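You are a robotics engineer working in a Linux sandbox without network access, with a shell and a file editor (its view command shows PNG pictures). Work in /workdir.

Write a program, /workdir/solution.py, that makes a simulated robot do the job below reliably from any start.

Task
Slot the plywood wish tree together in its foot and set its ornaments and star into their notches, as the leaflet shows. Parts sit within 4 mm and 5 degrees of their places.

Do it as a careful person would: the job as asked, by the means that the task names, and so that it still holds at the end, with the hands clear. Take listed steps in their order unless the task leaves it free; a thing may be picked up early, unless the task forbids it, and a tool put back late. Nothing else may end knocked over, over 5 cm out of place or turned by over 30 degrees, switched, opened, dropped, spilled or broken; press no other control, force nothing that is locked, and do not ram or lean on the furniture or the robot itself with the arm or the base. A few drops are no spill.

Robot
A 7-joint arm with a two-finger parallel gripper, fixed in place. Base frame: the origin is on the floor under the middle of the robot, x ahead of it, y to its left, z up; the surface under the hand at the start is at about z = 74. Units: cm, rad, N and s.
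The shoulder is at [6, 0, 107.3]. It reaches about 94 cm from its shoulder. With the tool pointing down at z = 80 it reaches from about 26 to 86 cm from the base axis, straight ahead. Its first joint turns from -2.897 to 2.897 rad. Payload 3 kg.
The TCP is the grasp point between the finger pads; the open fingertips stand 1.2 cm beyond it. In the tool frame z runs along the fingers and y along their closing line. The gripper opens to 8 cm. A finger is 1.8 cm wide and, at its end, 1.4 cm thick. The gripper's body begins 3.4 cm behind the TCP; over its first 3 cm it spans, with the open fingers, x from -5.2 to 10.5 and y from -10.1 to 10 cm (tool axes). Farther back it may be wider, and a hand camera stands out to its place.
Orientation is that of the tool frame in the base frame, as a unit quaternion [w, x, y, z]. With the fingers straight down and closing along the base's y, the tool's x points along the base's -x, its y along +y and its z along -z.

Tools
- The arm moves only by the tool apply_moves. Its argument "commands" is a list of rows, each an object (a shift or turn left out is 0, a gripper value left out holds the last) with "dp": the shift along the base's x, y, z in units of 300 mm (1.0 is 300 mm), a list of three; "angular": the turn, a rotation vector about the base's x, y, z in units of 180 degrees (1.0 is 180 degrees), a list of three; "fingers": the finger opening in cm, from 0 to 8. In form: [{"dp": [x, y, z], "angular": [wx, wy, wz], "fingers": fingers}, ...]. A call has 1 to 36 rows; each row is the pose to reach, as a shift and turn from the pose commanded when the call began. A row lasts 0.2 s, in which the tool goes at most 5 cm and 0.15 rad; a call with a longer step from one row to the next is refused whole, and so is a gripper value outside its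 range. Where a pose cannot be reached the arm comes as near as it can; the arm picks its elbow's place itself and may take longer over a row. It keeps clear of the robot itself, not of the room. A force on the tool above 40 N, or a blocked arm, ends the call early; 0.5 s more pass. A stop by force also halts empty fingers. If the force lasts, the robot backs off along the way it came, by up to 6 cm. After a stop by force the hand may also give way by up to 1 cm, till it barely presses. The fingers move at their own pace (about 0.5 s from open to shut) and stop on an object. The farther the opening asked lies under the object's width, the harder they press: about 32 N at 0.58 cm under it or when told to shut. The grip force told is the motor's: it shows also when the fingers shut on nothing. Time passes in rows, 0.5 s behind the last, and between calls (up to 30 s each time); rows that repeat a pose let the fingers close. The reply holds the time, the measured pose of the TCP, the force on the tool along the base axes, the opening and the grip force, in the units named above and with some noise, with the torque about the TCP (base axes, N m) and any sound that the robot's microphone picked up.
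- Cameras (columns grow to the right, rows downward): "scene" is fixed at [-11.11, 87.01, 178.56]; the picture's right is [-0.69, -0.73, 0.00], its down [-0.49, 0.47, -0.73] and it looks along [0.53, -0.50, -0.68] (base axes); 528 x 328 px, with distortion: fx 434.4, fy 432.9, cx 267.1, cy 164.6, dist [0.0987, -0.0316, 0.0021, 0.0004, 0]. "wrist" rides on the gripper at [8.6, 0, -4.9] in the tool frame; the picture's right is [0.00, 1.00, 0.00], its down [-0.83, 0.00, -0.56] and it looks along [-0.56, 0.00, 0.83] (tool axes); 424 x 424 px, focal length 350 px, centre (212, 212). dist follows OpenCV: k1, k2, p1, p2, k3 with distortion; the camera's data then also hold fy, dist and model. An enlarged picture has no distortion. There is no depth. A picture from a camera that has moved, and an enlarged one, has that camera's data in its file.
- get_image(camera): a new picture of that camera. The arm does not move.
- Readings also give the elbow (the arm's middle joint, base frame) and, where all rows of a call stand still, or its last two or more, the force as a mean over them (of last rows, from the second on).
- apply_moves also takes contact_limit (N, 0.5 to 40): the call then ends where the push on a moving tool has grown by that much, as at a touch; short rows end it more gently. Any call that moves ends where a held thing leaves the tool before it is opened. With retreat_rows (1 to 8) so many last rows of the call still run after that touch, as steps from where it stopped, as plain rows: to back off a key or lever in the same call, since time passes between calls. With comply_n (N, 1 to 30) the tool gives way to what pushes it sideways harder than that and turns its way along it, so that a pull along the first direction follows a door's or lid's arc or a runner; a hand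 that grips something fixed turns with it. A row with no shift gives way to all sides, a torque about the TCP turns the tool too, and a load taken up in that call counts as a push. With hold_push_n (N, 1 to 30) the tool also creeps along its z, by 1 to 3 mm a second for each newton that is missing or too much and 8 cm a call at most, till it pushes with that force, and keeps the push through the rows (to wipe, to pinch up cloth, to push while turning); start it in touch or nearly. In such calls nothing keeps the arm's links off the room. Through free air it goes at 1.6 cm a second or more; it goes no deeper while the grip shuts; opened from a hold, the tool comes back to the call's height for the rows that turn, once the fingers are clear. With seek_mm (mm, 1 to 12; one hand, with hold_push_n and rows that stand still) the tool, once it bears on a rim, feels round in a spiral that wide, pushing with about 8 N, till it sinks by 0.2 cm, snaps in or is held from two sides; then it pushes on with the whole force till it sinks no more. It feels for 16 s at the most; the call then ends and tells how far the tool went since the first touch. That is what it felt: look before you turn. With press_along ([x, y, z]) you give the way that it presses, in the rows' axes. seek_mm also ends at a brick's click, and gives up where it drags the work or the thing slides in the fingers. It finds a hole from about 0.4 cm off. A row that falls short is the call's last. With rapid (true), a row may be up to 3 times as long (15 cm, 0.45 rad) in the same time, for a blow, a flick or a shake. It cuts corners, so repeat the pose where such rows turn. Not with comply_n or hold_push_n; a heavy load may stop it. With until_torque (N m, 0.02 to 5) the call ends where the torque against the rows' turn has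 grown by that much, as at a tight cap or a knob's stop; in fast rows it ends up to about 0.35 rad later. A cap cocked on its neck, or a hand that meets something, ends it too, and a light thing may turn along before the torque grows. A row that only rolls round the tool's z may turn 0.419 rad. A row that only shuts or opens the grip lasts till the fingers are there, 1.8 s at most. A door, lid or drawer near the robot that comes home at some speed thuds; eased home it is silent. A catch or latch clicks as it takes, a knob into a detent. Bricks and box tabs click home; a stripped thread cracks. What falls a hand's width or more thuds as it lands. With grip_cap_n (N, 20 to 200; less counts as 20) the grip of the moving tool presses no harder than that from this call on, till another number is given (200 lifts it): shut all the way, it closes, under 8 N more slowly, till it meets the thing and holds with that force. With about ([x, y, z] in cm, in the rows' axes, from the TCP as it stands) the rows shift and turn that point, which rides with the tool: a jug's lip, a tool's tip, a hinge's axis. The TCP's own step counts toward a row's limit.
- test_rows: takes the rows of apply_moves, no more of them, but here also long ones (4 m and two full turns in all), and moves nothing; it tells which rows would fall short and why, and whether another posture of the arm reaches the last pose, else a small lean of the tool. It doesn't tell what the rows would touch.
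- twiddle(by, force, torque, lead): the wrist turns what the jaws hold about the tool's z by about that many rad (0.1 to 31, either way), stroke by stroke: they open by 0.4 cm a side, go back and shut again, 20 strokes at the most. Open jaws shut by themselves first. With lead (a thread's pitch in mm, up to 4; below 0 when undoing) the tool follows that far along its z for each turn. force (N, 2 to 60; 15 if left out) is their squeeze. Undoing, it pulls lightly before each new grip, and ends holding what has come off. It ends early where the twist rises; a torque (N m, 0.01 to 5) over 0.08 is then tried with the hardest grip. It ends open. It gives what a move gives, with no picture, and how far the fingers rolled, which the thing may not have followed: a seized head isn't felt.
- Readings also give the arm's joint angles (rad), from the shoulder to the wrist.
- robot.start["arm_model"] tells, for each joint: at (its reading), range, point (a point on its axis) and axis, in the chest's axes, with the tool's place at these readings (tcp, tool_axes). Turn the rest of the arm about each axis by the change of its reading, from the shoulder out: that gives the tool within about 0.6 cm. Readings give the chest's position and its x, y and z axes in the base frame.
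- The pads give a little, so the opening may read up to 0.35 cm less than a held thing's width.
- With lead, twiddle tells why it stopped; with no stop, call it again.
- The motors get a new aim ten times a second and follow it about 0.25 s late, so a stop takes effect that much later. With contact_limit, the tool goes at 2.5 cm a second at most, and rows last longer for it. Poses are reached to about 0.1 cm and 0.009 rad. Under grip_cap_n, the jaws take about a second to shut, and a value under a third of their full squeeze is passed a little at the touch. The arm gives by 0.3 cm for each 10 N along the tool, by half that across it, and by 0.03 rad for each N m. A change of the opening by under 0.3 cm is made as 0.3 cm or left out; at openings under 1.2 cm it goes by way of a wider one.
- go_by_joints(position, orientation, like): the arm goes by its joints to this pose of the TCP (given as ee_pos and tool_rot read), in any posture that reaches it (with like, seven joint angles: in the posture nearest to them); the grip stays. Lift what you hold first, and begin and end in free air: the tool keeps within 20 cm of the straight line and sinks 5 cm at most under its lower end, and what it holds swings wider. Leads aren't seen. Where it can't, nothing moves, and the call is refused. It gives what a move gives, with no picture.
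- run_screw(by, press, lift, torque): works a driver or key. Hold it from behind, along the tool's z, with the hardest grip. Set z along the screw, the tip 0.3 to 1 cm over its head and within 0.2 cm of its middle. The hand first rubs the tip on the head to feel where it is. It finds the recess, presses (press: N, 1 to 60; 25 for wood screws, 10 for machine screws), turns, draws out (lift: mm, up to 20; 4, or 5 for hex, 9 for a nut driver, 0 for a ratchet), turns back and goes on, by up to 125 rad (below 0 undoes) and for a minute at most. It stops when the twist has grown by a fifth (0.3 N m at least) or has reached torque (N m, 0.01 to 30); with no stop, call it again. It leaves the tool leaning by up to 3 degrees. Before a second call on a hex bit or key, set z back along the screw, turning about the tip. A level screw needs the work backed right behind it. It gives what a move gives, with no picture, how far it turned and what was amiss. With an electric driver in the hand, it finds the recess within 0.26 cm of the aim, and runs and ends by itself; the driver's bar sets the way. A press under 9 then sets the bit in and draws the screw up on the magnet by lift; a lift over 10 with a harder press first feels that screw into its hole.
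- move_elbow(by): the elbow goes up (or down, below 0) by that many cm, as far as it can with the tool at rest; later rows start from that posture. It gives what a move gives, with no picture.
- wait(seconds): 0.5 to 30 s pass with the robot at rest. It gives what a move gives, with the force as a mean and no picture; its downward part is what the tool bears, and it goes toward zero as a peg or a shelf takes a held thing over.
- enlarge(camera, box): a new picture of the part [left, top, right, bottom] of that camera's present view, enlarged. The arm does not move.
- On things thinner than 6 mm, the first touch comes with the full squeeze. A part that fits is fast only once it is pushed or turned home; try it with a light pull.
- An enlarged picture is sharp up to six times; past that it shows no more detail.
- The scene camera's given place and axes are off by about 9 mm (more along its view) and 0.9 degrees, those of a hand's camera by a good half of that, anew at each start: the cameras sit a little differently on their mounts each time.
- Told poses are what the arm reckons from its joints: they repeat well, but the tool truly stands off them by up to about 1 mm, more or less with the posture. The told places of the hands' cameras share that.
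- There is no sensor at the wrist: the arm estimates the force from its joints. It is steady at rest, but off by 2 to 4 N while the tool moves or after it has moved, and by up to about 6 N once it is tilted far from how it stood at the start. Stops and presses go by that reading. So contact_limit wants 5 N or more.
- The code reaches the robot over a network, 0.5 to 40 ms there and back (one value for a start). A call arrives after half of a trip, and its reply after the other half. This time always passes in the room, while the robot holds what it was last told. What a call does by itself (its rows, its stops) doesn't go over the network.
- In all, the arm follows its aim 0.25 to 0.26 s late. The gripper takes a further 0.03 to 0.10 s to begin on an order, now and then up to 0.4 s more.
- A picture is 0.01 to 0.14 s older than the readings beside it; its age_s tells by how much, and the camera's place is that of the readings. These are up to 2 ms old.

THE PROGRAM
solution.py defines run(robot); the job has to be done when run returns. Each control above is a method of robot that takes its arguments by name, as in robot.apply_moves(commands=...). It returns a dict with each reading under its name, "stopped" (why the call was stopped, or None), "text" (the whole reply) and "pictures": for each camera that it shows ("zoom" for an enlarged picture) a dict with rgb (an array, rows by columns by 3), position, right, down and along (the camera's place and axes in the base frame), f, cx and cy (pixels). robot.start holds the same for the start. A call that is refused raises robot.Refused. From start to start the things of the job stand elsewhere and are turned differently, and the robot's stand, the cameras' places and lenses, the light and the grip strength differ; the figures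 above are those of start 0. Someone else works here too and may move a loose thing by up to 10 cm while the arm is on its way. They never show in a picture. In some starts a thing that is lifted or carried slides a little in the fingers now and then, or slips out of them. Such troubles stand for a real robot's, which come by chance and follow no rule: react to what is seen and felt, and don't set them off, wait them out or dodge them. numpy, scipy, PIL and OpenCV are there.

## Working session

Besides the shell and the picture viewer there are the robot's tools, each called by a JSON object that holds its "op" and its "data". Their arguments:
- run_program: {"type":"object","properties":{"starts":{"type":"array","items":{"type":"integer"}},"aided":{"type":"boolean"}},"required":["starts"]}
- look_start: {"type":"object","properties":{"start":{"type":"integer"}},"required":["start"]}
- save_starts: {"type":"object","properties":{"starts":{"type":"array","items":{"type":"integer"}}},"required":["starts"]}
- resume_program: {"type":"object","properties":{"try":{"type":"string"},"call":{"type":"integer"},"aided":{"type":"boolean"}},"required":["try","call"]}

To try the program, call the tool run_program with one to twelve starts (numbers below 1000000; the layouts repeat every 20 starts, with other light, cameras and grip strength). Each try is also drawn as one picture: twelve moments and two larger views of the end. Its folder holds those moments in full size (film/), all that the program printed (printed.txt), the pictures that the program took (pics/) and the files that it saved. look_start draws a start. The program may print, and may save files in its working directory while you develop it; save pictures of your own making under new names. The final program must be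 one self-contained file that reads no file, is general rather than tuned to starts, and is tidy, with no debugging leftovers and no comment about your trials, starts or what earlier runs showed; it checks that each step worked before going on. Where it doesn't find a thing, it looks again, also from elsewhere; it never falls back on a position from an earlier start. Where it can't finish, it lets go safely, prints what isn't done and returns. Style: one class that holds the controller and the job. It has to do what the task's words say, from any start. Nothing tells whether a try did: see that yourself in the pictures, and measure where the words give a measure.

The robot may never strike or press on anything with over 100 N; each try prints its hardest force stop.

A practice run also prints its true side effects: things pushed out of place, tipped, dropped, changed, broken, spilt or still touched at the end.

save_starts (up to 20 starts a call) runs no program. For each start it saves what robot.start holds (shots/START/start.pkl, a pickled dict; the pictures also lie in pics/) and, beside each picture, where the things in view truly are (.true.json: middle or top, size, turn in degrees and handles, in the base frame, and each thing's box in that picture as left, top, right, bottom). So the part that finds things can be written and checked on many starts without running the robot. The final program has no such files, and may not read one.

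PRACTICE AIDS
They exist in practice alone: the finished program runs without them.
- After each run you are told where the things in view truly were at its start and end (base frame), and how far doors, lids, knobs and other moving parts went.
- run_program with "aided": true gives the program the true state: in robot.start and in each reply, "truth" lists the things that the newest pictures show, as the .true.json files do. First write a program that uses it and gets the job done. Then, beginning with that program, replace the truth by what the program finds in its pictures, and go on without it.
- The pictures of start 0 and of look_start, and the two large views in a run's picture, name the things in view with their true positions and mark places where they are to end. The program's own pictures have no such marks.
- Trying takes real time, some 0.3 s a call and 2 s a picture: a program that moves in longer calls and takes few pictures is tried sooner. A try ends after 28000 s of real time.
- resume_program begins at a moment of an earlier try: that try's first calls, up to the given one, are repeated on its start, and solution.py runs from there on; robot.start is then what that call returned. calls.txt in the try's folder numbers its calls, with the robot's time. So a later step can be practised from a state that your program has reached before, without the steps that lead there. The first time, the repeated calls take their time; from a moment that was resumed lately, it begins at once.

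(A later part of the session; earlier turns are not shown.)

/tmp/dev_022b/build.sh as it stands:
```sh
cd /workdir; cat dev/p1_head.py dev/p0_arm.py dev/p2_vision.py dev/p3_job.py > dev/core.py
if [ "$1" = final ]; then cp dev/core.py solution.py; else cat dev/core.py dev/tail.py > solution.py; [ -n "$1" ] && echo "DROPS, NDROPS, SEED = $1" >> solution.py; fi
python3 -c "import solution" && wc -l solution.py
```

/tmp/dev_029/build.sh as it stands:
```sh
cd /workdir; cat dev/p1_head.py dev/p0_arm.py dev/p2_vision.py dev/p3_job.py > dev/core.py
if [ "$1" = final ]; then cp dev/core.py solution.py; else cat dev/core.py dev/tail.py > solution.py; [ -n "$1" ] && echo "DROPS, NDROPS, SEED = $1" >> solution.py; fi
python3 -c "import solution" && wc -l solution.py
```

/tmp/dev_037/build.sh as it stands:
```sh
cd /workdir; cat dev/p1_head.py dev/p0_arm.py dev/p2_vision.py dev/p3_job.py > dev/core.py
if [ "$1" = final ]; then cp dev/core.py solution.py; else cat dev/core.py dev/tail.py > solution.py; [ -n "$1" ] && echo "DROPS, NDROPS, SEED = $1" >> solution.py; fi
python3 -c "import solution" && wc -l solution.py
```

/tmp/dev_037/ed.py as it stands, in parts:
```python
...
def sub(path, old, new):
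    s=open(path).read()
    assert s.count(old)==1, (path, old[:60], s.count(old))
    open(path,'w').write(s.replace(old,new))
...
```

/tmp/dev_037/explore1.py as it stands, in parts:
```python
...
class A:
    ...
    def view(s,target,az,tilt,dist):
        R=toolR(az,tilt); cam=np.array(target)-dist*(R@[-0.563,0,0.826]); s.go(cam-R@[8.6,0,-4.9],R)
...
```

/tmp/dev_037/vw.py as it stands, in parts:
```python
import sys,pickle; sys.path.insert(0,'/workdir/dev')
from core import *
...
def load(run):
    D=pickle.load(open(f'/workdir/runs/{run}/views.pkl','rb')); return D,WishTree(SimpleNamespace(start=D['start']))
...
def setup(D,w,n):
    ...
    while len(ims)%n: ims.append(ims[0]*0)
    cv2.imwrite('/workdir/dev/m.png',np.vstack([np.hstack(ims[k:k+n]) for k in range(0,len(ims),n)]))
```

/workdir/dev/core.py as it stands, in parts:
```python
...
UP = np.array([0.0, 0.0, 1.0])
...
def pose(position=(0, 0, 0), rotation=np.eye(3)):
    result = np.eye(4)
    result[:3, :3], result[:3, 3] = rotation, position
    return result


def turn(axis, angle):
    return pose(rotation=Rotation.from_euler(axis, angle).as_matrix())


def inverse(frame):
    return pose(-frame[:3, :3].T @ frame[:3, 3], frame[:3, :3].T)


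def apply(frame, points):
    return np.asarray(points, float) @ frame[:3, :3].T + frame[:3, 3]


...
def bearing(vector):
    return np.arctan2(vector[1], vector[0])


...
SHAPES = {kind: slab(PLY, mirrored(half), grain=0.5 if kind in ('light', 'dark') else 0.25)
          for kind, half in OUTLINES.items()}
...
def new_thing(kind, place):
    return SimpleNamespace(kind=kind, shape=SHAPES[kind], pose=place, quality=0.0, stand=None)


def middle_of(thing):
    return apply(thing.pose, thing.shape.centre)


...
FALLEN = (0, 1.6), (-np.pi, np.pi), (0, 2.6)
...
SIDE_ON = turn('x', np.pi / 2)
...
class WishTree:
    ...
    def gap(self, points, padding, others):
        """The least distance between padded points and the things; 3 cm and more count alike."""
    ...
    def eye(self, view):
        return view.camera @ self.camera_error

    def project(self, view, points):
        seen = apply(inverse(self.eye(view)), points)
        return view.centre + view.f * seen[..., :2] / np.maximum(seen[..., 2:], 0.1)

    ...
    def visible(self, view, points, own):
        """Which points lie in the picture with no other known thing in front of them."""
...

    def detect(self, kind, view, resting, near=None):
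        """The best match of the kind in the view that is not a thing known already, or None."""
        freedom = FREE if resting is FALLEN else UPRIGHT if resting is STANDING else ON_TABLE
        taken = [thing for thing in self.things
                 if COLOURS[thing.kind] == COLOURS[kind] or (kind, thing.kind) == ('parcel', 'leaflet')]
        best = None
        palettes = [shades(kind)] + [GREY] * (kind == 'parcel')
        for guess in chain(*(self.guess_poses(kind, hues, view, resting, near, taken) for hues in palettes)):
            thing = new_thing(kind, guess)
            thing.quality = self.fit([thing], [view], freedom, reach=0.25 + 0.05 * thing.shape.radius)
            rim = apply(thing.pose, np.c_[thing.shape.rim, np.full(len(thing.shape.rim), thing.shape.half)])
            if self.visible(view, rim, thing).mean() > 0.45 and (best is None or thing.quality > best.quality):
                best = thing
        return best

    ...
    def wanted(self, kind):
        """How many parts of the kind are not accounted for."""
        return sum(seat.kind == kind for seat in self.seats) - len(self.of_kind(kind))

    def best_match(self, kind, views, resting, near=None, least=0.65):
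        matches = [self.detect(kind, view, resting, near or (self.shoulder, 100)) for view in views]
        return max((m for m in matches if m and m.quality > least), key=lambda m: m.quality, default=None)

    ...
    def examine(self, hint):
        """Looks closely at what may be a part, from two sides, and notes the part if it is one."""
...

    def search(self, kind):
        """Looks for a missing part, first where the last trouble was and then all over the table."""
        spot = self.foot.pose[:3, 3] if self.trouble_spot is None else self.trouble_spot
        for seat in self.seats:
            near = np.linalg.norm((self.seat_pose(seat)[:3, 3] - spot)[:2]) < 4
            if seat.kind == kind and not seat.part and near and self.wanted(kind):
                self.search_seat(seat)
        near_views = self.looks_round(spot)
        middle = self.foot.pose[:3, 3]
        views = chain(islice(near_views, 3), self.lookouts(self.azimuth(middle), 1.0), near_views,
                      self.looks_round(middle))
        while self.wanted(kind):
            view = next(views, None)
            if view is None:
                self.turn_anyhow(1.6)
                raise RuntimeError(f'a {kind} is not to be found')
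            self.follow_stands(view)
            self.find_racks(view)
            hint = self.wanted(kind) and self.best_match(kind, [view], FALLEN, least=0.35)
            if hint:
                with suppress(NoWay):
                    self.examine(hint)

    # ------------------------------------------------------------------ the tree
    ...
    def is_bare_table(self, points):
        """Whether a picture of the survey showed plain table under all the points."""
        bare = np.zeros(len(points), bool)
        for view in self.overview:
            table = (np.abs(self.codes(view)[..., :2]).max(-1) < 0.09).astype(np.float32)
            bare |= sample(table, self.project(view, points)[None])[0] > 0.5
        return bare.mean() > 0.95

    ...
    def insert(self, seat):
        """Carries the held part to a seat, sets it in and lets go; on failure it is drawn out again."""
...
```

View /workdir/runs/041_start243/film.png

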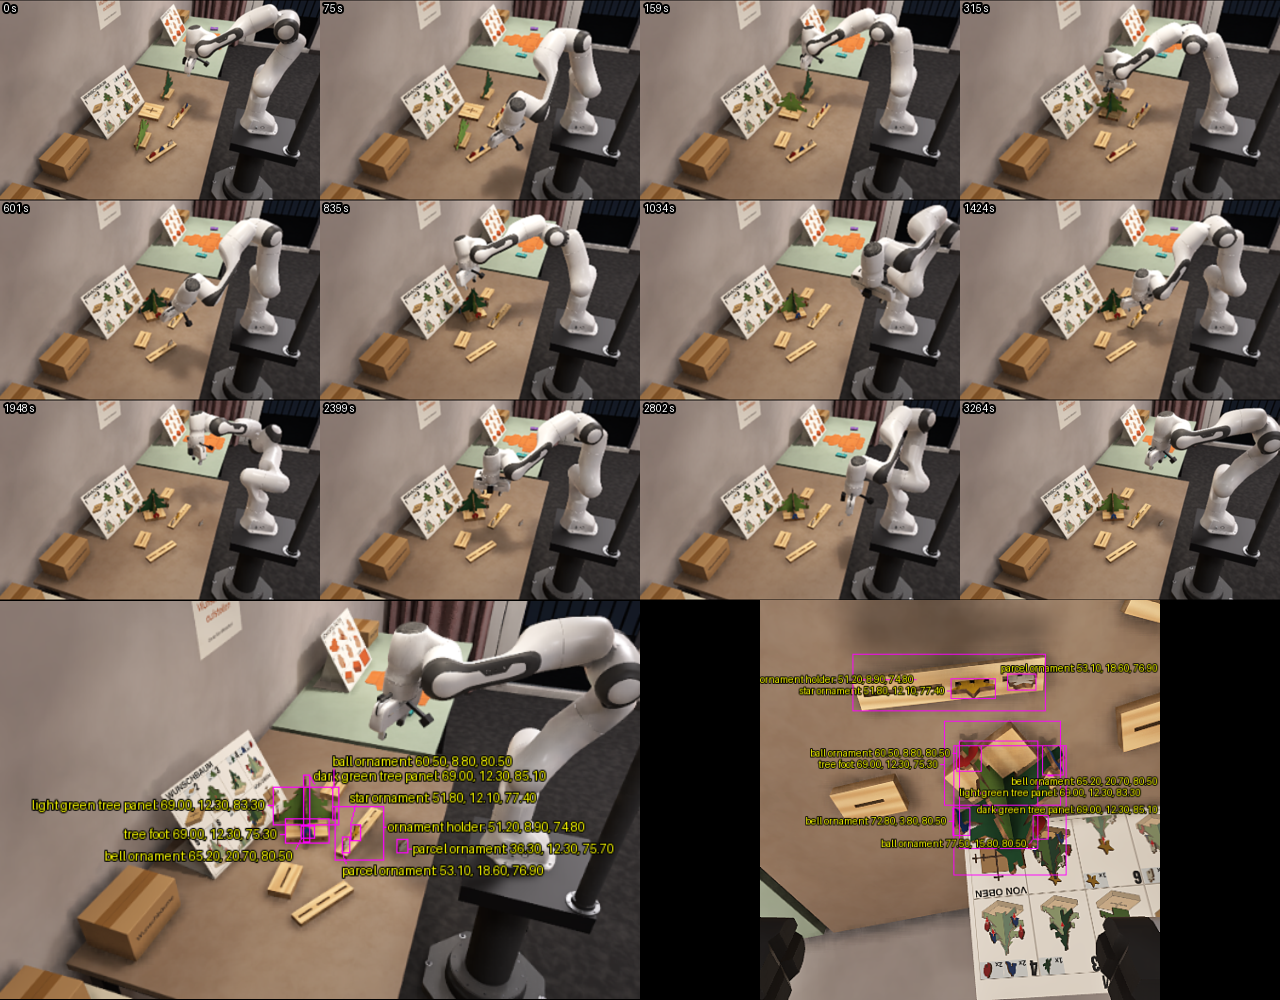

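```bash
cd /workdir && cat > /tmp/q.py <<'E'
import sys; sys.path.insert(0,'/workdir/dev')
from vw import *
D,w=load('041_start243')
P=np.array([36.3,12.3,75.7]); crops=[]
for n in range(95,len(D['views'])):
    v,_=setup(D,w,n)
    px=w.project(v,P[None])[0]; e=w.eye(v)[:3,3]
    if (px>0).all() and (px<v.rgb.shape[0]).all() and (apply(inverse(w.eye(v)),P)[2]>0):
        d=(e-P); 
        print(n,px,'dist %.0f'%np.linalg.norm(d),'dir',d/np.linalg.norm(d), 'vis', w.visible(v,P[None],None))
        im=cv2.copyMakeBorder(D['views'][n]['pic']['rgb'],40,40,40,40,0); x,y=px.astype(int)
        c=cv2.resize(im[y:y+80,x:x+80],None,fx=2.2,fy=2.2,interpolation=cv2.INTER_CUBIC)[...,::-1].copy(); cv2.putText(c,str(n),(3,14),0,.5,(0,255,255),1); crops.append(c)
crops=crops[:32]
while len(crops)%8: crops.append(crops[0]*0)
cv2.imwrite('dev/m.png',np.vstack([np.hstack(crops[k:k+8]) for k in range(0,len(crops),8)]))
E
python3 /tmp/q.py | head -30
```

```text
100 [256.39  99.65] dist 49 dir [ 0.04 -0.12  0.99] vis [ True]
104 [132.89  90.55] dist 50 dir [-0.1   0.17  0.98] vis [ True]
106 [373.64  42.71] dist 53 dir [ 0.02 -0.42  0.91] vis [ True]
110 [18.07 17.04] dist 55 dir [-0.33  0.33  0.88] vis [ True]
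118 [ 38.51 335.11] dist 51 dir [0.21 0.7  0.68] vis [ True]
146 [255.3  100.01] dist 49 dir [ 0.04 -0.12  0.99] vis [ True]
150 [132.87  90.84] dist 50 dir [-0.1   0.18  0.98] vis [ True]
152 [373.1   42.94] dist 53 dir [ 0.02 -0.42  0.91] vis [ True]
156 [15.83 20.02] dist 55 dir [-0.33  0.33  0.88] vis [ True]
168 [ 13.25 310.14] dist 49 dir [0.17 0.7  0.69] vis [ True]
172 [404.25 326.03] dist 57 dir [ 0.78 -0.32  0.54] vis [False]
186 [255.13  99.73] dist 49 dir [ 0.04 -0.12  0.99] vis [ True]
190 [131.64  91.73] dist 50 dir [-0.1   0.18  0.98] vis [ True]
192 [369.97  43.93] dist 53 dir [ 0.02 -0.42  0.91] vis [ True]
196 [17.85 17.61] dist 55 dir [-0.33  0.33  0.88] vis [ True]
206 [ 15.55 291.5 ] dist 51 dir [0.09 0.79 0.6 ] vis [ True]
226 [254.84  99.44] dist 49 dir [ 0.04 -0.12  0.99] vis [ True]
230 [132.22  92.03] dist 50 dir [-0.1   0.18  0.98] vis [ True]
232 [372.65  42.05] dist 53 dir [ 0.02 -0.42  0.91] vis [ True]
236 [17.25 19.99] dist 55 dir [-0.33  0.33  0.88] vis [ True]
246 [ 34.03 329.86] dist 50 dir [0.2  0.7  0.68] vis [False]
254 [422.52 314.43] dist 56 dir [ 0.76 -0.34  0.55] vis [False]
268 [254.65  99.96] dist 49 dir [ 0.04 -0.12  0.99] vis [ True]
272 [132.12  91.2 ] dist 50 dir [-0.1   0.18  0.98] vis [ True]
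274 [370.72  44.03] dist 53 dir [ 0.02 -0.41  0.91] vis [ True]
278 [18.86 18.56] dist 55 dir [-0.33  0.33  0.88] vis [ True]
288 [ 17.78 293.54] dist 51 dir [0.09 0.79 0.6 ] vis [ True]
304 [255.14  98.77] dist 49 dir [ 0.04 -0.12  0.99] vis [ True]
308 [132.41  91.16] dist 50 dir [-0.1   0.17  0.98] vis [ True]
310 [372.36  44.15] dist 53 dir [ 0.02 -0.41  0.91] vis [ True]
```

View /workdir/dev/m.png

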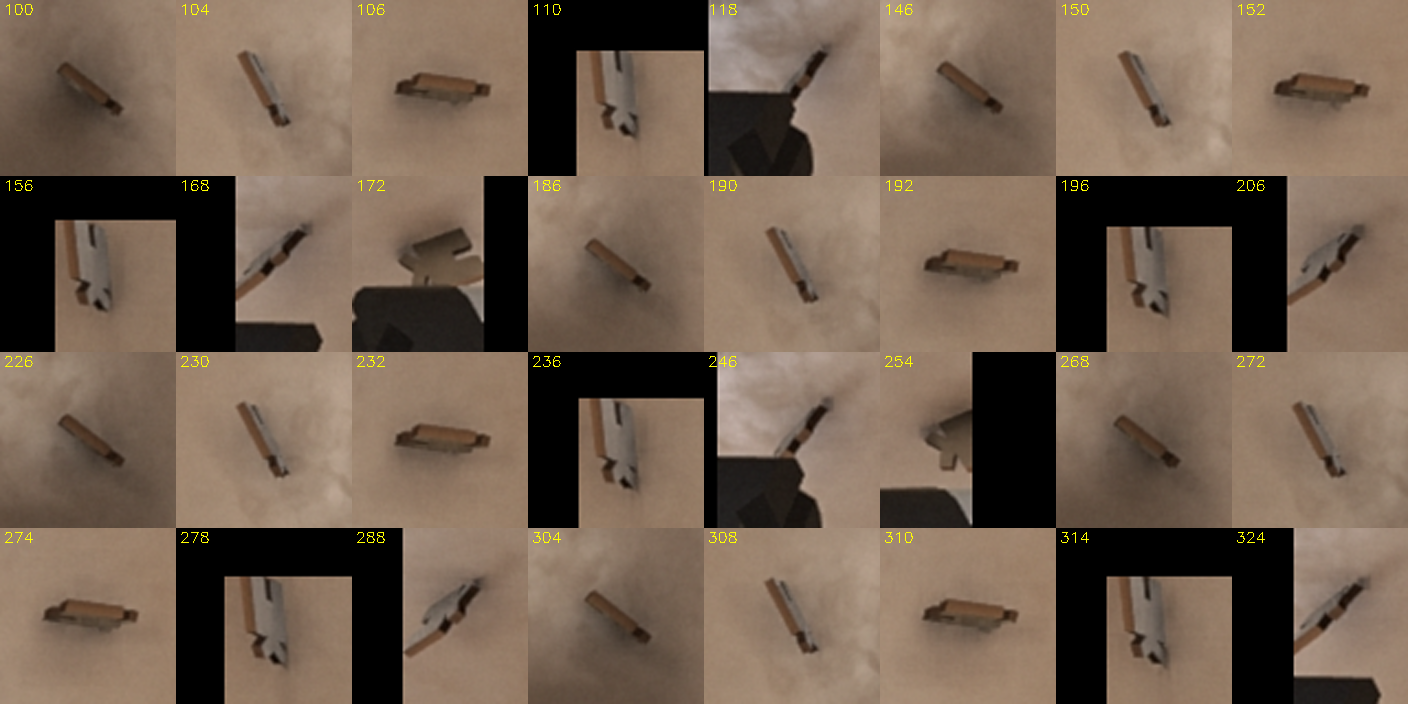

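```bash
cd /workdir && python3 dev/vw.py x 041_start243:100 041_start243:101 041_start243:102 041_start243:107 041_start243:110 041_start243:119 041_start243:122 041_start243:147; grep -n "!!" runs/041_start244/log.txt runs/041_start242/log.txt runs/041_start240/log.txt; grep -n "force\|Stopp\|stopp" runs/041_start240/log.txt | cut -c1-220
```

```text
runs/041_start244/log.txt:464: 415    !! enter the light does not go in
runs/041_start244/log.txt:810: 860   !! insert the ball slipped out of the fingers
runs/041_start242/log.txt:157: 154    !! enter the tree is not where it was
runs/041_start242/log.txt:337: 343   !! insert the bell slipped out of the fingers
runs/041_start240/log.txt:337: 373   !! insert the ball slipped out of the fingers
368: 441   FEEL [57.93  5.05 75.81] [-2.6, 1.2, 0.8] time: 445.3 ee_pos: [57.93, 5.05, 75.81] tool_rot: [-0.001, -0.706, 0.708, 0.0] ft_force: [-2.6, 1.2, 0.8] wrist_torque: [-0.16, -0.3, -0.16] width: 0.0 grasp_force: 0
```

View /workdir/dev/m.png

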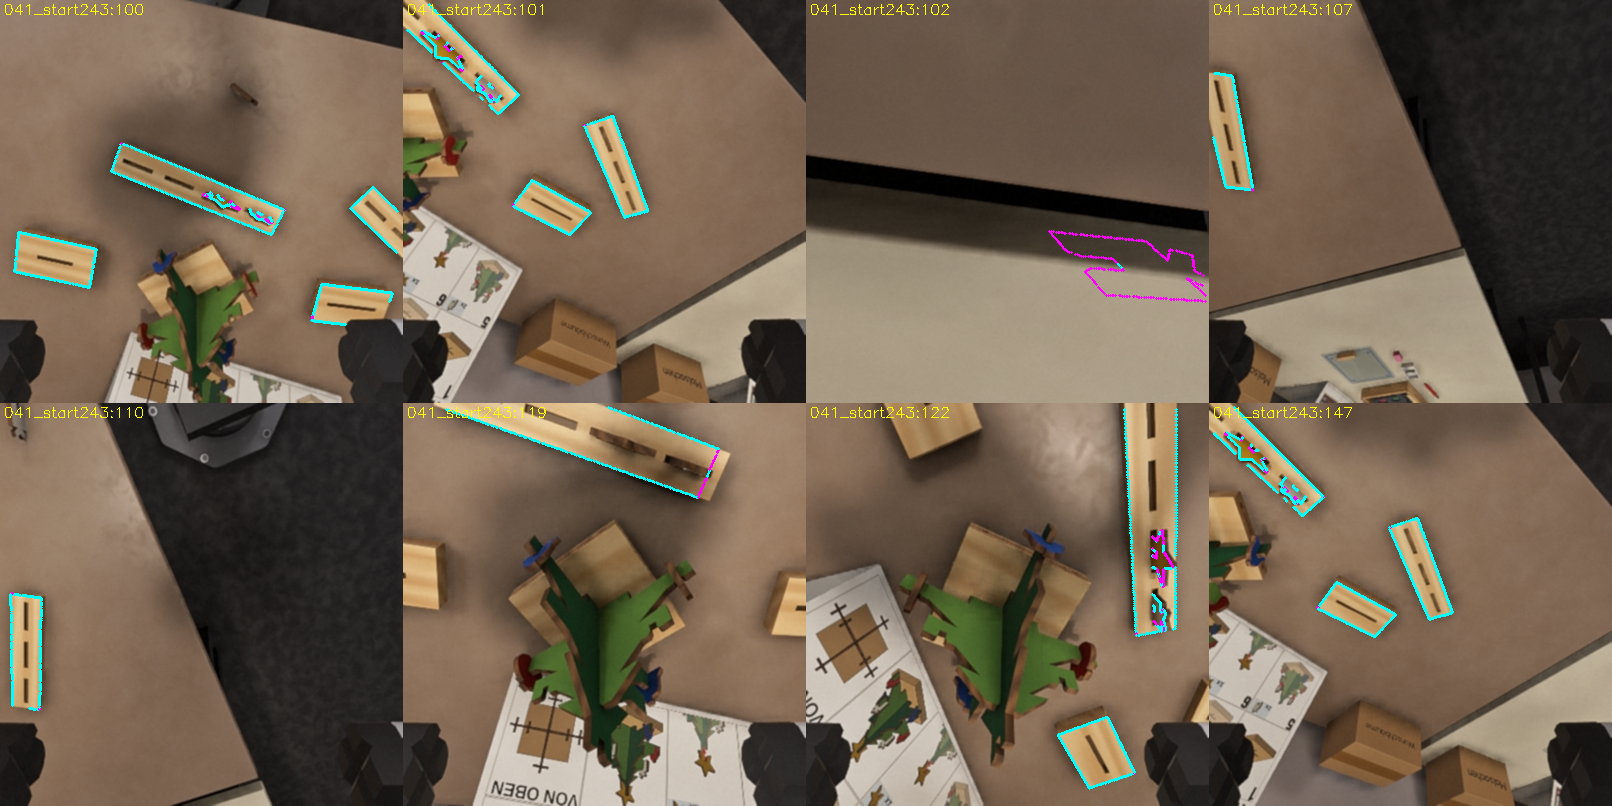

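```bash
cd /workdir && cat dev/ed.py && cp -r dev /tmp/dev_041 && cat > /tmp/e.py <<'E'
from ed import *
sub(V, '''    def detect(self, kind, view, resting, near=None):''', '''    def streaks(self, kind, view):
        """Guesses at an ornament that stands edge-on to the camera: new marks of its size on the plain table."""
        plain = cv2.medianBlur(view.rgb.astype(np.uint8), 41)
        marked = np.abs(np.log((view.rgb + 8) / (plain + 8.0))).max(-1) > 0.2
        count, labels = cv2.connectedComponents(cv2.dilate(marked.astype(np.uint8), np.ones((7, 7))))
        eye = self.eye(view)[:3, 3]
        for label in range(1, count):
            rays = self.rays(view, np.argwhere(marked & (labels == label))[:, ::-1])
            points = eye + rays * (self.table + 2 - eye[2]) / np.minimum(rays[:, 2:], -0.02)
            middle = points.mean(0)
            along = np.linalg.svd(points - middle, full_matrices=False)[2][0]
            if (len(points) > 40 and 2.5 < np.ptp(points @ along) < 7.5 and self.is_bare_table(points)
                    and self.visible(view, points, None).all()):
                yield new_thing(kind, pose(middle - 2 * UP) @ turn('z', bearing(along)) @ SIDE_ON)

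    def detect(self, kind, view, resting, near=None):''')
E
PYTHONPATH=dev python3 /tmp/e.py && sh dev/build.sh && cat > /tmp/q.py <<'E'
import sys,glob,os; sys.path.insert(0,'/workdir/dev')
from vw import *
import re,time
for run in sys.argv[1:]:
    D,w=load(run)
    log=open(f'/workdir/runs/{run}/log.txt').read()
    full=[n for n,e in enumerate(D['views']) if abs(e['pic']['f']-D['start']['pictures']['wrist']['f'])<1]
    # overview = the six full views before the first zoom
    first=next(n for n,e in enumerate(D['views']) if n not in full)
    w.overview=[setup(D,w,n)[0] for n in range(max(0,first-6),first)]
    out=[];t=time.time();k=0
    for n in full:
        e=D['views'][n]
        if n<first+12 or e['width']<7.5: continue
        v,_=setup(D,w,n);k+=1
        for h in w.streaks('parcel',v): out.append((n,np.round(h.pose[:2,3]).tolist(),round(np.degrees(bearing(h.pose[:3,0])))))
    print(run,k,'views %.2fs'%((time.time()-t)/max(k,1)),len(out),out[:10])
E
python3 /tmp/q.py $(ls runs | grep '^04[01]_')
```

```text
J='/workdir/dev/p3_job.py'; V='/workdir/dev/p2_vision.py'; A='/workdir/dev/p0_arm.py'; H='/workdir/dev/p1_head.py'; T='/workdir/dev/tail.py'
def sub(path, old, new):
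    s=open(path).read()
    assert s.count(old)==1, (path, old[:60], s.count(old))
    open(path,'w').write(s.replace(old,new))
def between(path, a, b, new):
    s=open(path).read(); i=s.index(a); j=s.index(b,i); open(path,'w').write(s[:i]+new+s[j:])
1918 solution.py
040_start203 67 views 0.20s 8 [(66, [55.0, 26.0], -66), (69, [56.0, 25.0], -49), (73, [53.0, 27.0], -21), (78, [57.0, 29.0], -55), (303, [59.0, 22.0], -121), (306, [60.0, 21.0], -113), (321, [59.0, 22.0], 29), (326, [55.0, 26.0], -69)]
040_start216 63 views 0.23s 6 [(106, [22.0, 24.0], -89), (106, [22.0, 30.0], -88), (216, [41.0, 4.0], -130), (392, [57.0, -5.0], -29), (395, [57.0, -4.0], -37), (417, [55.0, -15.0], -105)]
040_start220 14 views 0.28s 5 [(106, [36.0, 20.0], 46), (200, [59.0, 10.0], -61), (203, [59.0, 10.0], -76), (224, [60.0, 8.0], -34), (244, [43.0, 13.0], -129)]
040_start224 217 views 0.27s 7 [(120, [9.0, 35.0], 135), (120, [5.0, 40.0], 135), (242, [6.0, 38.0], 137), (253, [27.0, 19.0], -45), (278, [24.0, 21.0], -46), (314, [21.0, 24.0], 136), (353, [24.0, 21.0], -46)]
040_start228 36 views 0.29s 10 [(98, [24.0, 66.0], -36), (116, [24.0, 63.0], -53), (119, [24.0, 63.0], -44), (133, [24.0, 60.0], -47), (136, [24.0, 60.0], -48), (150, [24.0, 65.0], 137), (167, [24.0, 61.0], 155), (170, [25.0, 61.0], -23), (184, [21.0, 58.0], 141), (187, [22.0, 58.0], -35)]
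040_start231 353 views 0.17s 24 [(121, [20.0, 41.0], -108), (130, [64.0, 40.0], -120), (327, [23.0, 28.0], -89), (347, [35.0, 29.0], 120), (354, [23.0, 27.0], -89), (355, [21.0, 32.0], -87), (385, [23.0, 28.0], -91), (387, [20.0, 33.0], -90), (418, [21.0, 43.0], -90), (433, [21.0, 26.0], -89)]
040_start235 12 views 0.33s 4 [(131, [61.0, 20.0], -54), (134, [61.0, 20.0], -74), (166, [72.0, 11.0], -68), (189, [57.0, -4.0], 28)]
040_start239 10 views 0.26s 2 [(105, [51.0, 50.0], -48), (167, [41.0, 17.0], -98)]
041_start240 7 views 0.30s 2 [(74, [57.0, 5.0], -117), (98, [44.0, 11.0], -12)]
041_start241 3 views 0.35s 1 [(119, [48.0, 47.0], -34)]
041_start242 5 views 0.45s 1 [(78, [46.0, 16.0], -23)]
041_start243 221 views 0.37s 28 [(100, [37.0, 12.0], -114), (104, [36.0, 12.0], -113), (106, [36.0, 12.0], 71), (146, [36.0, 12.0], -116), (150, [36.0, 12.0], -113), (152, [36.0, 12.0], 71), (171, [50.0, 12.0], 78), (186, [36.0, 12.0], 63), (190, [36.0, 12.0], -112), (192, [36.0, 12.0], 69)]
041_start244 7 views 0.45s 2 [(98, [19.0, 39.0], -155), (98, [10.0, 39.0], 136)]
041_start245 5 views 0.40s 1 [(85, [41.0, 17.0], -28)]
041_start246 2 views 0.21s 0 []
041_start247 8 views 0.41s 4 [(71, [46.0, 39.0], -58), (117, [58.0, 28.0], -86), (118, [58.0, 28.0], -108), (119, [58.0, 29.0], 81)]
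```

```bash
cd /workdir && cat > /tmp/e.py <<'E'
from ed import *
sub(V, '''        """Guesses at an ornament that stands edge-on to the camera: new marks of its size on the plain table."""
''', '''        """Guesses at a part that stands edge-on to the camera: unknown marks of its size on the plain table."""
''')
sub(V, '''            if (len(points) > 40 and 2.5 < np.ptp(points @ along) < 7.5 and self.is_bare_table(points)
                    and self.visible(view, points, None).all()):''', '''            if (len(points) > 40 and 1 < np.ptp(points @ along) / SHAPES[kind].radius < 2.6
                    and self.is_bare_table(points) and self.visible(view, points, None).all()):''')
sub(J, '''            hint = self.wanted(kind) and self.best_match(kind, [view], FALLEN, least=0.35)
            if hint:
                with suppress(NoWay):
                    self.examine(hint)
''', '''            hints = self.hints(kind, view)
            while self.wanted(kind) and (hint := next(hints, None)):
                with suppress(NoWay):
                    self.examine(hint)
''')
sub(J, '''    def search(self, kind):''', '''    def hints(self, kind, view):
        """What may be a fallen part in the view; a weak match counts only on the table or by the things."""
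        match = self.best_match(kind, [view], FALLEN, least=0.35)
        if match:
            middle = middle_of(match)[None]
            if match.quality > 0.65 or self.is_bare_table(middle) or self.gap(middle, np.zeros(1), self.things) < 3:
                yield match
        yield from self.streaks(kind, view)

    def search(self, kind):''')
E
PYTHONPATH=dev python3 /tmp/e.py && python3 --version && sh dev/build.sh "['parcel','ball','bell'], 1, 77"; sed -n 440,470p runs/041_start244/log.txt | cut -c1-170; grep -n "<sink" runs/041_start244/log.txt | head -45 | cut -c1-100
```

```text
Python 3.13.15
1928 solution.py
 394     <sink x 0.00 z -0.04 yaw 0.001 h 1.63 aim [0.  0.5]
 396      at [42.48 66.64 92.07] e [0.04 0.01 0.06] [-2  0  1] F [-0.3, 2.5, -4.6] w 7.48 
 396      ok light v88 0.98 [42.52 66.66 77.7 ] d0.01 r0.1
 396    fit foot v88 0.41 [41.92 66.84 75.32] d0.25 r2.2
 396    >sink  2.90 -0.55
 397       at [42.55 66.56 92.26] e [ 0.05 -0.    0.03] [-3  0  1] F [-1.3, 3.0, -3.1] w 7.48 
 398       at [42.56 66.57 91.72] e [ 0.06  0.01 -0.01] [-3  0  1] F [-0.3, 2.2, -1.9] w 7.48 
 400       at [42.47 66.64 91.36] e [0.04 0.03 0.08] [-3  0  2] F [-0.2, 2.8, -2.1] w 7.48 
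 401       at [42.46 66.64 91.07] e [0.03 0.03 0.04] [-3  0  2] F [-0.5, 2.4, -2.4] w 7.48 
 402       at [42.49 66.64 90.97] e [0.06 0.03 0.19] [-3  0  2] F [0.3, 2.7, 1.1] w 7.48 
 403       at [42.51 66.65 90.96] e [0.08 0.04 0.43] [-2  1  1] F [0.1, 2.4, 6.0] w 7.48 
 403     <sink x -0.00 z -0.03 yaw 0.001 h 1.63 aim [0.  0.5]
 405      at [42.46 66.62 92.04] e [0.03 0.01 0.04] [-3  0  2] F [0.5, 3.1, -4.2] w 7.48 
 405      ok light v90 0.99 [42.51 66.64 77.68] d0.01 r0.0
 405    fit foot v90 0.41 [41.91 66.84 75.32] d0.25 r2.0
 405    >sink  2.90 -0.55
 407       at [42.07 67.28 92.32] e [-0.01  0.    0.09] [-4  0  1] F [0.6, 1.3, -3.6] w 7.48 
 408       at [42.1  67.29 91.78] e [0.02 0.01 0.05] [-2 -1  0] F [0.4, 1.7, -1.9] w 7.48 
 410       at [42.12 67.3  91.34] e [ 0.07 -0.    0.06] [-4  0  2] F [1.1, 1.3, -1.8] w 7.48 
 411       at [42.1  67.28 91.08] e [ 0.05 -0.02  0.05] [-4  0  2] F [0.4, 1.1, -1.7] w 7.48 
 412       at [42.12 67.3  90.96] e [ 0.07 -0.    0.18] [-4  0  2] F [0.2, 1.1, 1.5] w 7.48 
 413       at [42.14 67.3  90.95] e [ 0.09 -0.    0.42] [-3  1  1] F [-0.2, 1.4, 7.4] w 7.48 
 413     <sink x 0.01 z 0.06 yaw 0.001 h 1.62 aim [ 0.1  -0.32]
 415      at [42.05 67.32 92.03] e [0.   0.02 0.02] [-4  0  2] F [-0.8, 1.7, -3.2] w 7.48 
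 415    !! enter the light does not go in
 416     at [42.05 67.32 92.6 ] e [0.   0.02 0.08] [-4  0  2] F [-0.6, 2.1, -4.2] w 7.48 
 416  >put_down
 427     at [15.96 38.01 78.42] e [-0.03  0.04  0.  ] [ 0  1 -2] F [0.1, 2.5, -0.3] w 7.48 q [ 0.53  0.56  0.95  2.69 -2.    1.25 -0.34] 
 427   >sink  2.00 -0.30
 428      at [15.97 38.04 77.94] e [-0.02  0.07  0.02] [ 0  1 -2] F [0.7, 2.3, -0.2] w 7.48 
 430      at [16.01 38.03 77.42] e [0.02 0.06 0.  ] [ 0  1 -2] F [0.6, 3.0, 0.1] w 7.48 
101: 107     <sink x 0.02 z -0.02 yaw -0.001 h 1.64 aim [0. 0.]
111: 115     <sink x 0.02 z -0.02 yaw -0.001 h 1.65 aim [0.   0.02]
122: 124     <sink x -0.00 z 0.03 yaw -0.001 h 1.64 aim [0.   0.04]
133: 134     <sink x -0.06 z -0.01 yaw -0.001 h 1.63 aim [ 0.   -0.06]
143: 142     <sink x -0.01 z 0.00 yaw -0.000 h 1.66 aim [0.   0.04]
153: 150     <sink x -0.01 z -0.03 yaw 0.000 h 1.65 aim [0.   0.12]
163: 159     <sink x 0.00 z 0.00 yaw 0.000 h 1.64 aim [ 0.   -0.12]
173: 167     <sink x 0.06 z 0.03 yaw 0.000 h 1.65 aim [0.   0.14]
184: 176     <sink x -0.03 z -0.00 yaw -0.000 h 1.65 aim [ 0.   -0.16]
194: 185     <sink x 0.01 z -0.04 yaw -0.001 h 1.65 aim [0.   0.12]
204: 193     <sink x -0.05 z -0.01 yaw -0.001 h 1.65 aim [0.   0.12]
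214: 202     <sink x 0.00 z -0.01 yaw -0.001 h 1.64 aim [ 0.   -0.22]
225: 211     <sink x 0.03 z -0.09 yaw -0.001 h 1.63 aim [0.   0.22]
235: 220     <sink x -0.03 z -0.05 yaw -0.001 h 1.64 aim [0.   0.22]
246: 229     <sink x 0.02 z 0.05 yaw -0.001 h 1.64 aim [0.   0.22]
256: 237     <sink x -0.04 z 0.03 yaw -0.001 h 1.65 aim [0.   0.22]
266: 246     <sink x -0.06 z -0.03 yaw -0.001 h 1.63 aim [ 0.   -0.28]
276: 254     <sink x 0.02 z 0.06 yaw -0.002 h 1.66 aim [0.   0.22]
286: 262     <sink x 0.01 z 0.05 yaw -0.001 h 1.65 aim [0.   0.22]
296: 271     <sink x 0.02 z 0.00 yaw -0.001 h 1.65 aim [0.   0.22]
306: 279     <sink x -0.04 z -0.06 yaw -0.001 h 1.66 aim [0.   0.34]
316: 287     <sink x 0.01 z 0.02 yaw -0.001 h 1.65 aim [0.   0.34]
326: 296     <sink x -0.01 z 0.00 yaw -0.001 h 1.66 aim [ 0.   -0.26]
336: 304     <sink x -0.03 z -0.01 yaw -0.001 h 1.66 aim [ 0.   -0.36]
346: 312     <sink x 0.00 z 0.02 yaw -0.001 h 1.64 aim [ 0.  -0.2]
357: 322     <sink x 0.00 z 0.09 yaw -0.001 h 1.64 aim [0.   0.32]
367: 330     <sink x 0.07 z -0.06 yaw -0.001 h 1.65 aim [0.   0.32]
377: 338     <sink x 0.00 z 0.00 yaw -0.002 h 1.64 aim [0.   0.32]
387: 347     <sink x -0.06 z 0.01 yaw 0.001 h 1.64 aim [ 0.   -0.42]
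397: 356     <sink x -0.03 z 0.00 yaw 0.001 h 1.66 aim [ 0.1  -0.06]
407: 364     <sink x 0.02 z 0.00 yaw 0.001 h 1.65 aim [0.   0.46]
418: 374     <sink x -0.02 z -0.05 yaw 0.001 h 1.62 aim [ 0.   -0.46]
429: 384     <sink x 0.01 z 0.01 yaw 0.001 h 1.63 aim [ 0.   -0.46]
440: 394     <sink x 0.00 z -0.04 yaw 0.001 h 1.63 aim [0.  0.5]
451: 403     <sink x -0.00 z -0.03 yaw 0.001 h 1.63 aim [0.  0.5]
462: 413     <sink x 0.01 z 0.06 yaw 0.001 h 1.62 aim [ 0.1  -0.32]
477: 437    <sink x 0.05 z -0.17 yaw -0.000 h -0.16 aim [-24.55  11.07]
546: 541     <sink x 0.02 z 0.00 yaw -0.004 h 0.10 aim [0. 0.]
585: 582     <sink x -0.02 z 0.06 yaw 0.002 h 15.96 aim [0. 0.]
601: 595     <sink x -0.02 z -0.01 yaw 0.002 h 8.56 aim [0. 0.]
617: 606     <sink x 0.10 z -0.10 yaw -0.006 h 6.75 aim [0. 0.]
631: 616     <sink x -0.12 z 0.07 yaw 0.003 h 1.66 aim [0. 0.]
650: 632     <sink x -0.04 z -0.05 yaw -0.005 h 0.08 aim [0. 0.]
690: 682     <sink x 0.01 z 0.02 yaw 0.002 h 0.05 aim [0. 0.]
731: 729     <sink x 0.03 z -0.01 yaw 0.001 h 0.11 aim [0. 0.]
```

```bash
cd /workdir && sed -n 125,175p runs/041_start242/log.txt | cut -c1-170
```

```text
 129      ok light v30 1.00 [71.29 15.01 77.97] d0.01 r0.1
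 129    fit foot v30 0.65 [71.43 15.   75.32] d0.09 r0.1
 129    >sink  2.90 -0.55
 131       at [71.23 15.07 92.08] e [ 0.03  0.06 -0.03] [0 2 0] F [-0.6, -0.8, 0.7] w 7.45 
 132       at [71.19 15.07 91.65] e [-0.01  0.06  0.04] [0 2 0] F [-0.9, -0.1, 1.7] w 7.45 
 133       at [71.25 14.97 91.21] e [0.01 0.02 0.05] [0 2 0] F [-0.8, 0.3, 2.6] w 7.45 
 134       at [71.26 14.95 90.93] e [0.02 0.   0.02] [0 2 0] F [-0.7, 0.1, 2.5] w 7.45 
 136       at [71.28 14.96 90.88] e [0.04 0.01 0.22] [0 2 0] F [-0.1, 1.2, 5.8] w 7.45 
 136     <sink x 0.02 z -0.03 yaw -0.000 h 1.67 aim [0.  0.1]
 138      at [71.27 14.92 92.13] e [ 0.03 -0.03  0.05] [2 0 0] F [-1.5, -0.4, -0.7] w 7.45 
 138      ok light v32 1.00 [71.14 14.62 77.92] d0.21 r1.7
 138    fit foot v32 0.69 [71.37 15.04 75.34] d0.07 r0.0
 138    >sink  2.90 -0.55
 139       at [71.36 14.9  92.23] e [ 0.05 -0.02  0.05] [-1  1  0] F [-1.5, -0.4, -0.6] w 7.45 
 140       at [71.36 14.92 91.64] e [ 0.05 -0.   -0.04] [-1  1  0] F [-0.2, -1.4, 2.1] w 7.45 
 142       at [71.33 14.96 91.2 ] e [ 0.05  0.01 -0.03] [-1  1  0] F [0.4, -0.9, 2.0] w 7.45 
 143       at [71.32 14.95 90.98] e [0.04 0.   0.  ] [-1  1  0] F [0.0, -0.1, 3.8] w 7.45 
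 144       at [71.32 14.94 90.91] e [ 0.04 -0.01  0.18] [-1  1  0] F [-1.4, -0.7, 5.4] w 7.45 
 144     <sink x 0.00 z 0.01 yaw 0.000 h 1.63 aim [ 0.   -0.12]
 146      at [71.29 14.96 92.16] e [ 0.01  0.01 -0.03] [-1  1  0] F [-0.6, -1.2, -1.4] w 7.45 
 146      ok light v34 1.00 [71.38 14.95 77.94] d0.01 r0.1
 146    fit foot v34 0.69 [71.42 14.98 75.33] d0.07 r0.1
 146    >sink  2.90 -0.55
 147       at [71.2  15.03 92.14] e [ 0.05  0.03 -0.02] [-1  3  0] F [0.5, -1.1, -0.3] w 7.45 
 148       at [71.22 15.04 91.68] e [0.07 0.04 0.02] [-1  3  0] F [-0.8, -0.9, 2.4] w 7.45 
 150       at [71.15 14.98 91.18] e [ 0.01  0.01 -0.03] [-1  3  1] F [0.0, -1.1, 1.3] w 7.38 
 151       at [71.18 14.99 90.98] e [0.04 0.02 0.02] [-1  3  1] F [-0.8, -1.0, 2.6] w 7.38 
 152       at [71.19 14.99 90.93] e [0.05 0.02 0.22] [-1  3  1] F [-1.6, -0.7, 5.5] w 7.38 
 152     <sink x 0.03 z 0.01 yaw 0.001 h 1.67 aim [0.   0.12]
 154      at [71.15 14.99 92.18] e [0.01 0.02 0.03] [-1  3  1] F [-1.2, -0.7, -0.6] w 7.38 
 154    fit light v36 1.00 [72.38 13.55 78.11] d0.85 r8.1
 154    fit foot v36 0.40 [71.35 15.03 75.31] d0.08 r0.1
 154    !! enter the tree is not where it was
 155     at [71.15 14.98 92.26] e [ 0.01  0.01 -0.01] [-1  3  1] F [-1.4, -0.6, -0.6] w 7.38 
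 155  >put_down
 155   >insert light
 160      at [68.39 39.16 92.23] e [ 0.06  0.01 -0.06] [ 2  2 -5] F [-0.7, 0.3, 0.3] w 7.38 q [ 0.77  0.72 -0.29  1.44  0.31  0.95  0.2 ] 
 160      ok light v38 0.99 [68.34 39.32 78.08] d0.05 r0.4
 160    >enter light 2.90 0.00
 160       ok light v39 1.00 [68.34 39.32 78.09] d0.00 r0.0
 160     >sink  2.90 -0.55
 161        at [68.38 39.16 91.96] e [ 0.04  0.01 -0.03] [ 0 -1  1] F [-0.4, -2.4, 1.2] w 7.38 
 162        at [68.36 39.18 91.52] e [0.02 0.03 0.03] [ 0 -1  1] F [-1.4, -1.2, 1.3] w 7.38 
 164        at [68.32 39.14 91.05] e [0.02 0.02 0.01] [ 0 -1  2] F [-0.2, -2.3, 2.1] w 7.38 
 165        at [68.34 39.13 90.77] e [ 0.04  0.01 -0.02] [ 0 -1  2] F [1.4, -1.4, 2.5] w 7.38 
 166        at [68.32 39.1  90.53] e [ 0.02 -0.02 -0.01] [ 0 -1  2] F [-1.3, -0.7, 1.9] w 7.38 
 167        at [68.34 39.14 90.34] e [0.04 0.02 0.05] [ 0 -1  2] F [-1.3, 0.7, 1.0] w 7.38 
 168        at [68.34 39.14 90.03] e [ 0.04  0.02 -0.01] [ 0 -1  2] F [0.1, -1.2, 1.5] w 7.38 
 169        at [68.32 39.14 89.82] e [0.02 0.02 0.03] [ 0 -1  2] F [-0.6, -0.4, 1.1] w 7.38 
 170        at [68.33 39.13 89.56] e [0.03 0.01 0.02] [ 0 -1  2] F [-0.9, -1.2, 0.9] w 7.38 
 171        at [68.34 39.13 89.3 ] e [0.04 0.01 0.01] [ 0 -1  2] F [-0.5, -1.8, 2.8] w 7.38 
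```

```bash
cd /workdir && sed -n 1,112p runs/041_start244/log.txt | grep -v " at \[" | cut -c1-150; echo ...; grep "foot v" runs/041_start244/log.txt | sed -n '12,200p' | awk 'NR%3==0' | cut -c1-110 | head -16; sed -n 505,548p runs/041_start244/log.txt | grep -v " at \[" | cut -c1-150
```

```text
   0  >survey
   4   detect foot v0 0.98 [42.07 65.82 75.4 ]
  21   detect light v1 0.78 [29.41 83.78 74.96]
  21   detect light v3 0.82 [29.81 83.95 75.21]
  21   detect dark v1 0.81 [58.16 43.84 74.89]
  21   detect dark v5 0.82 [57.62 43.94 74.72]
  21   leaflet [('0.69', array([61.06, 75.98, 87.61]))]
  21   >calibrate foot
  30    fit foot v7 1.00 [42.24 66.26 75.6 ] d0.51 r0.3
  30      ok foot v7 1.00 [42.24 66.26 75.6 ] d0.00 r0.0
  30    fit foot v7 0.90 [42.24 66.26 75.6 ] d0.51 r0.3
  30      ok foot v7 0.90 [42.24 66.26 75.6 ] d0.00 r0.0
  34    fit foot v8 1.00 [42.75 66.55 75.47] d0.60 r0.4
  34      ok foot v8 1.00 [42.75 66.55 75.47] d0.00 r0.0
  34    fit foot v8 0.91 [42.75 66.55 75.47] d0.60 r0.4
  34      ok foot v8 0.91 [42.75 66.55 75.47] d0.00 r0.0
  39    fit foot v9 0.99 [42.24 66.29 75.69] d0.61 r0.4
  39      ok foot v9 0.99 [42.24 66.29 75.69] d0.00 r0.0
  39    fit foot v9 0.90 [42.24 66.29 75.69] d0.61 r0.4
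  39      ok foot v9 0.90 [42.24 66.29 75.69] d0.00 r0.0
  43    fit foot v10 1.00 [41.7  66.34 75.47] d0.58 r0.4
  43      ok foot v10 1.00 [41.7  66.34 75.47] d0.00 r0.0
  43    fit foot v10 0.91 [41.7  66.34 75.47] d0.58 r0.4
  43      ok foot v10 0.91 [41.7  66.34 75.47] d0.00 r0.0
  46    fit foot v11 0.98 [42.21 66.21 75.42] d0.52 r0.3
  46      ok foot v11 0.98 [42.21 66.21 75.42] d0.00 r0.0
  46    fit foot v11 0.89 [42.21 66.21 75.42] d0.52 r0.3
  46      ok foot v11 0.89 [42.21 66.21 75.42] d0.00 r0.0
  46    >solve_camera foot  76.60 1.00
  46     <solve_camera 0.3
  46    >feel_top foot
  61     <feel_top 76.62
  61    >solve_camera foot  76.62 0.01
  61     <solve_camera 0.3
  61    <calibrate 1.0
  61   leaflet [('0.99', array([61.01, 76.9 , 87.4 ]))]
  61   fit light v1 0.80 [28.96 84.76 75.  ] d1.15 r0.5
  61   fit dark v1 0.81 [57.73 44.85 74.78] d0.83 r0.8
  61   detect long_rack v6 0.99 [39.94 33.92 75.05]
  61   >read_rack long_rack
  71    detect long_rack v12 0.74 [40.01 33.98 74.81]
  71    detect short_rack v12 0.65 [41.42 31.02 74.84]
  71    fit bell v13 0.85 [44.1  25.11 74.81] d0.21 r2.3
  71      ok ball v13 0.90 [41.41 31.01 74.75] d0.05 r0.8
  71      ok star v13 0.96 [38.47 36.88 74.9 ] d0.21 r0.5
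  71      ok parcel v13 0.95 [35.64 42.85 74.78] d0.05 r0.9
  71   detect short_rack v4 0.84 [17.81 62.98 74.98]
  71   >read_rack short_rack
  76    detect short_rack v14 0.77 [17.84 63.02 74.83]
  76      ok parcel v15 0.97 [22.76 58.65 74.82] d0.10 r0.8
  76      ok bell v15 0.92 [17.76 62.92 74.81] d0.12 r1.1
  76      ok ball v15 0.95 [12.77 67.16 74.83] d0.18 r1.2
  76  >pick light w7.5/36 
  82   fit light v16 0.98 [28.99 85.01 74.83] d0.31 r0.2
  90     ok light v17 0.99 [28.99 85.   77.3 ] d0.13 r0.4
  90  >insert light
  99   fit light v18 0.99 [41.55 67.95 78.01] d0.55 r4.7
  99   fit foot v18 0.22 [41.84 66.79 75.32] d0.34 r0.5
  99   >enter light 2.90 0.00
  99      ok light v20 0.99 [41.55 67.95 78.02] d0.00 r0.0
  99    fit foot v20 0.23 [41.84 66.8  75.32] d0.33 r0.6
  99    >sink  2.90 -0.55
 107     <sink x 0.02 z -0.02 yaw -0.001 h 1.64 aim [0. 0.]
 109      ok light v22 0.98 [42.17 67.05 77.67] d0.01 r0.0
 109    fit foot v22 0.43 [41.9  66.83 75.32] d0.27 r2.3
 109    >sink  2.90 -0.55
 115     <sink x 0.02 z -0.02 yaw -0.001 h 1.65 aim [0.   0.02]
...
  43    fit foot v10 1.00 [41.7  66.34 75.47] d0.58 r0.4
  43      ok foot v10 0.91 [41.7  66.34 75.47] d0.00 r0.0
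  46    fit foot v11 0.89 [42.21 66.21 75.42] d0.52 r0.3
  99    fit foot v20 0.23 [41.84 66.8  75.32] d0.33 r0.6
 126    fit foot v26 0.44 [41.92 66.84 75.32] d0.25 r2.3
 152    fit foot v32 0.47 [41.92 66.85 75.32] d0.24 r2.4
 178    fit foot v38 0.48 [41.93 66.85 75.32] d0.24 r2.3
 204    fit foot v44 0.50 [41.9  66.83 75.32] d0.27 r2.0
 231    fit foot v50 0.41 [41.91 66.84 75.32] d0.25 r2.4
 256    fit foot v56 0.45 [41.91 66.84 75.32] d0.25 r2.4
 281    fit foot v62 0.45 [41.91 66.84 75.32] d0.26 r2.2
 306    fit foot v68 0.45 [41.88 66.82 75.32] d0.29 r1.8
 332    fit foot v74 0.47 [41.93 66.85 75.32] d0.23 r2.3
 358    fit foot v80 0.51 [41.9  66.83 75.32] d0.26 r2.3
 386    fit foot v86 0.51 [41.9  66.83 75.32] d0.27 r2.1
 475   fit foot v95 0.38 [41.   67.84 75.47] d1.39 r2.1
 480     ok foot v96 0.91 [35.35 63.28 75.39] d0.00 r0.1
 485     ok foot v97 1.00 [35.29 63.27 75.3 ] d0.07 r0.1
 485     ok foot v97 1.00 [35.29 63.28 75.3 ] d0.02 r0.0
 485  >pick light w7.5/90 
 493     ok light v98 0.98 [29.16 43.51 74.34] d0.05 r0.1
 519   fit light v99 0.98 [28.93 43.47 76.44] d0.29 r1.2
 519  >insert light
 526     ok light v100 0.97 [35.34 63.34 78.13] d0.00 r0.0
 526   fit foot v100 0.00 [35.33 63.31 75.31] d0.06 r0.1
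 526   >enter light 2.90 0.00
 526      ok light v102 0.97 [35.34 63.34 78.14] d0.00 r0.0
 526    fit foot v102 0.00 [35.33 63.31 75.31] d0.05 r0.1
 526    >sink  2.90 -0.55
 541     <sink x 0.02 z 0.00 yaw -0.004 h 0.10 aim [0. 0.]
 541    <enter 0.1
```

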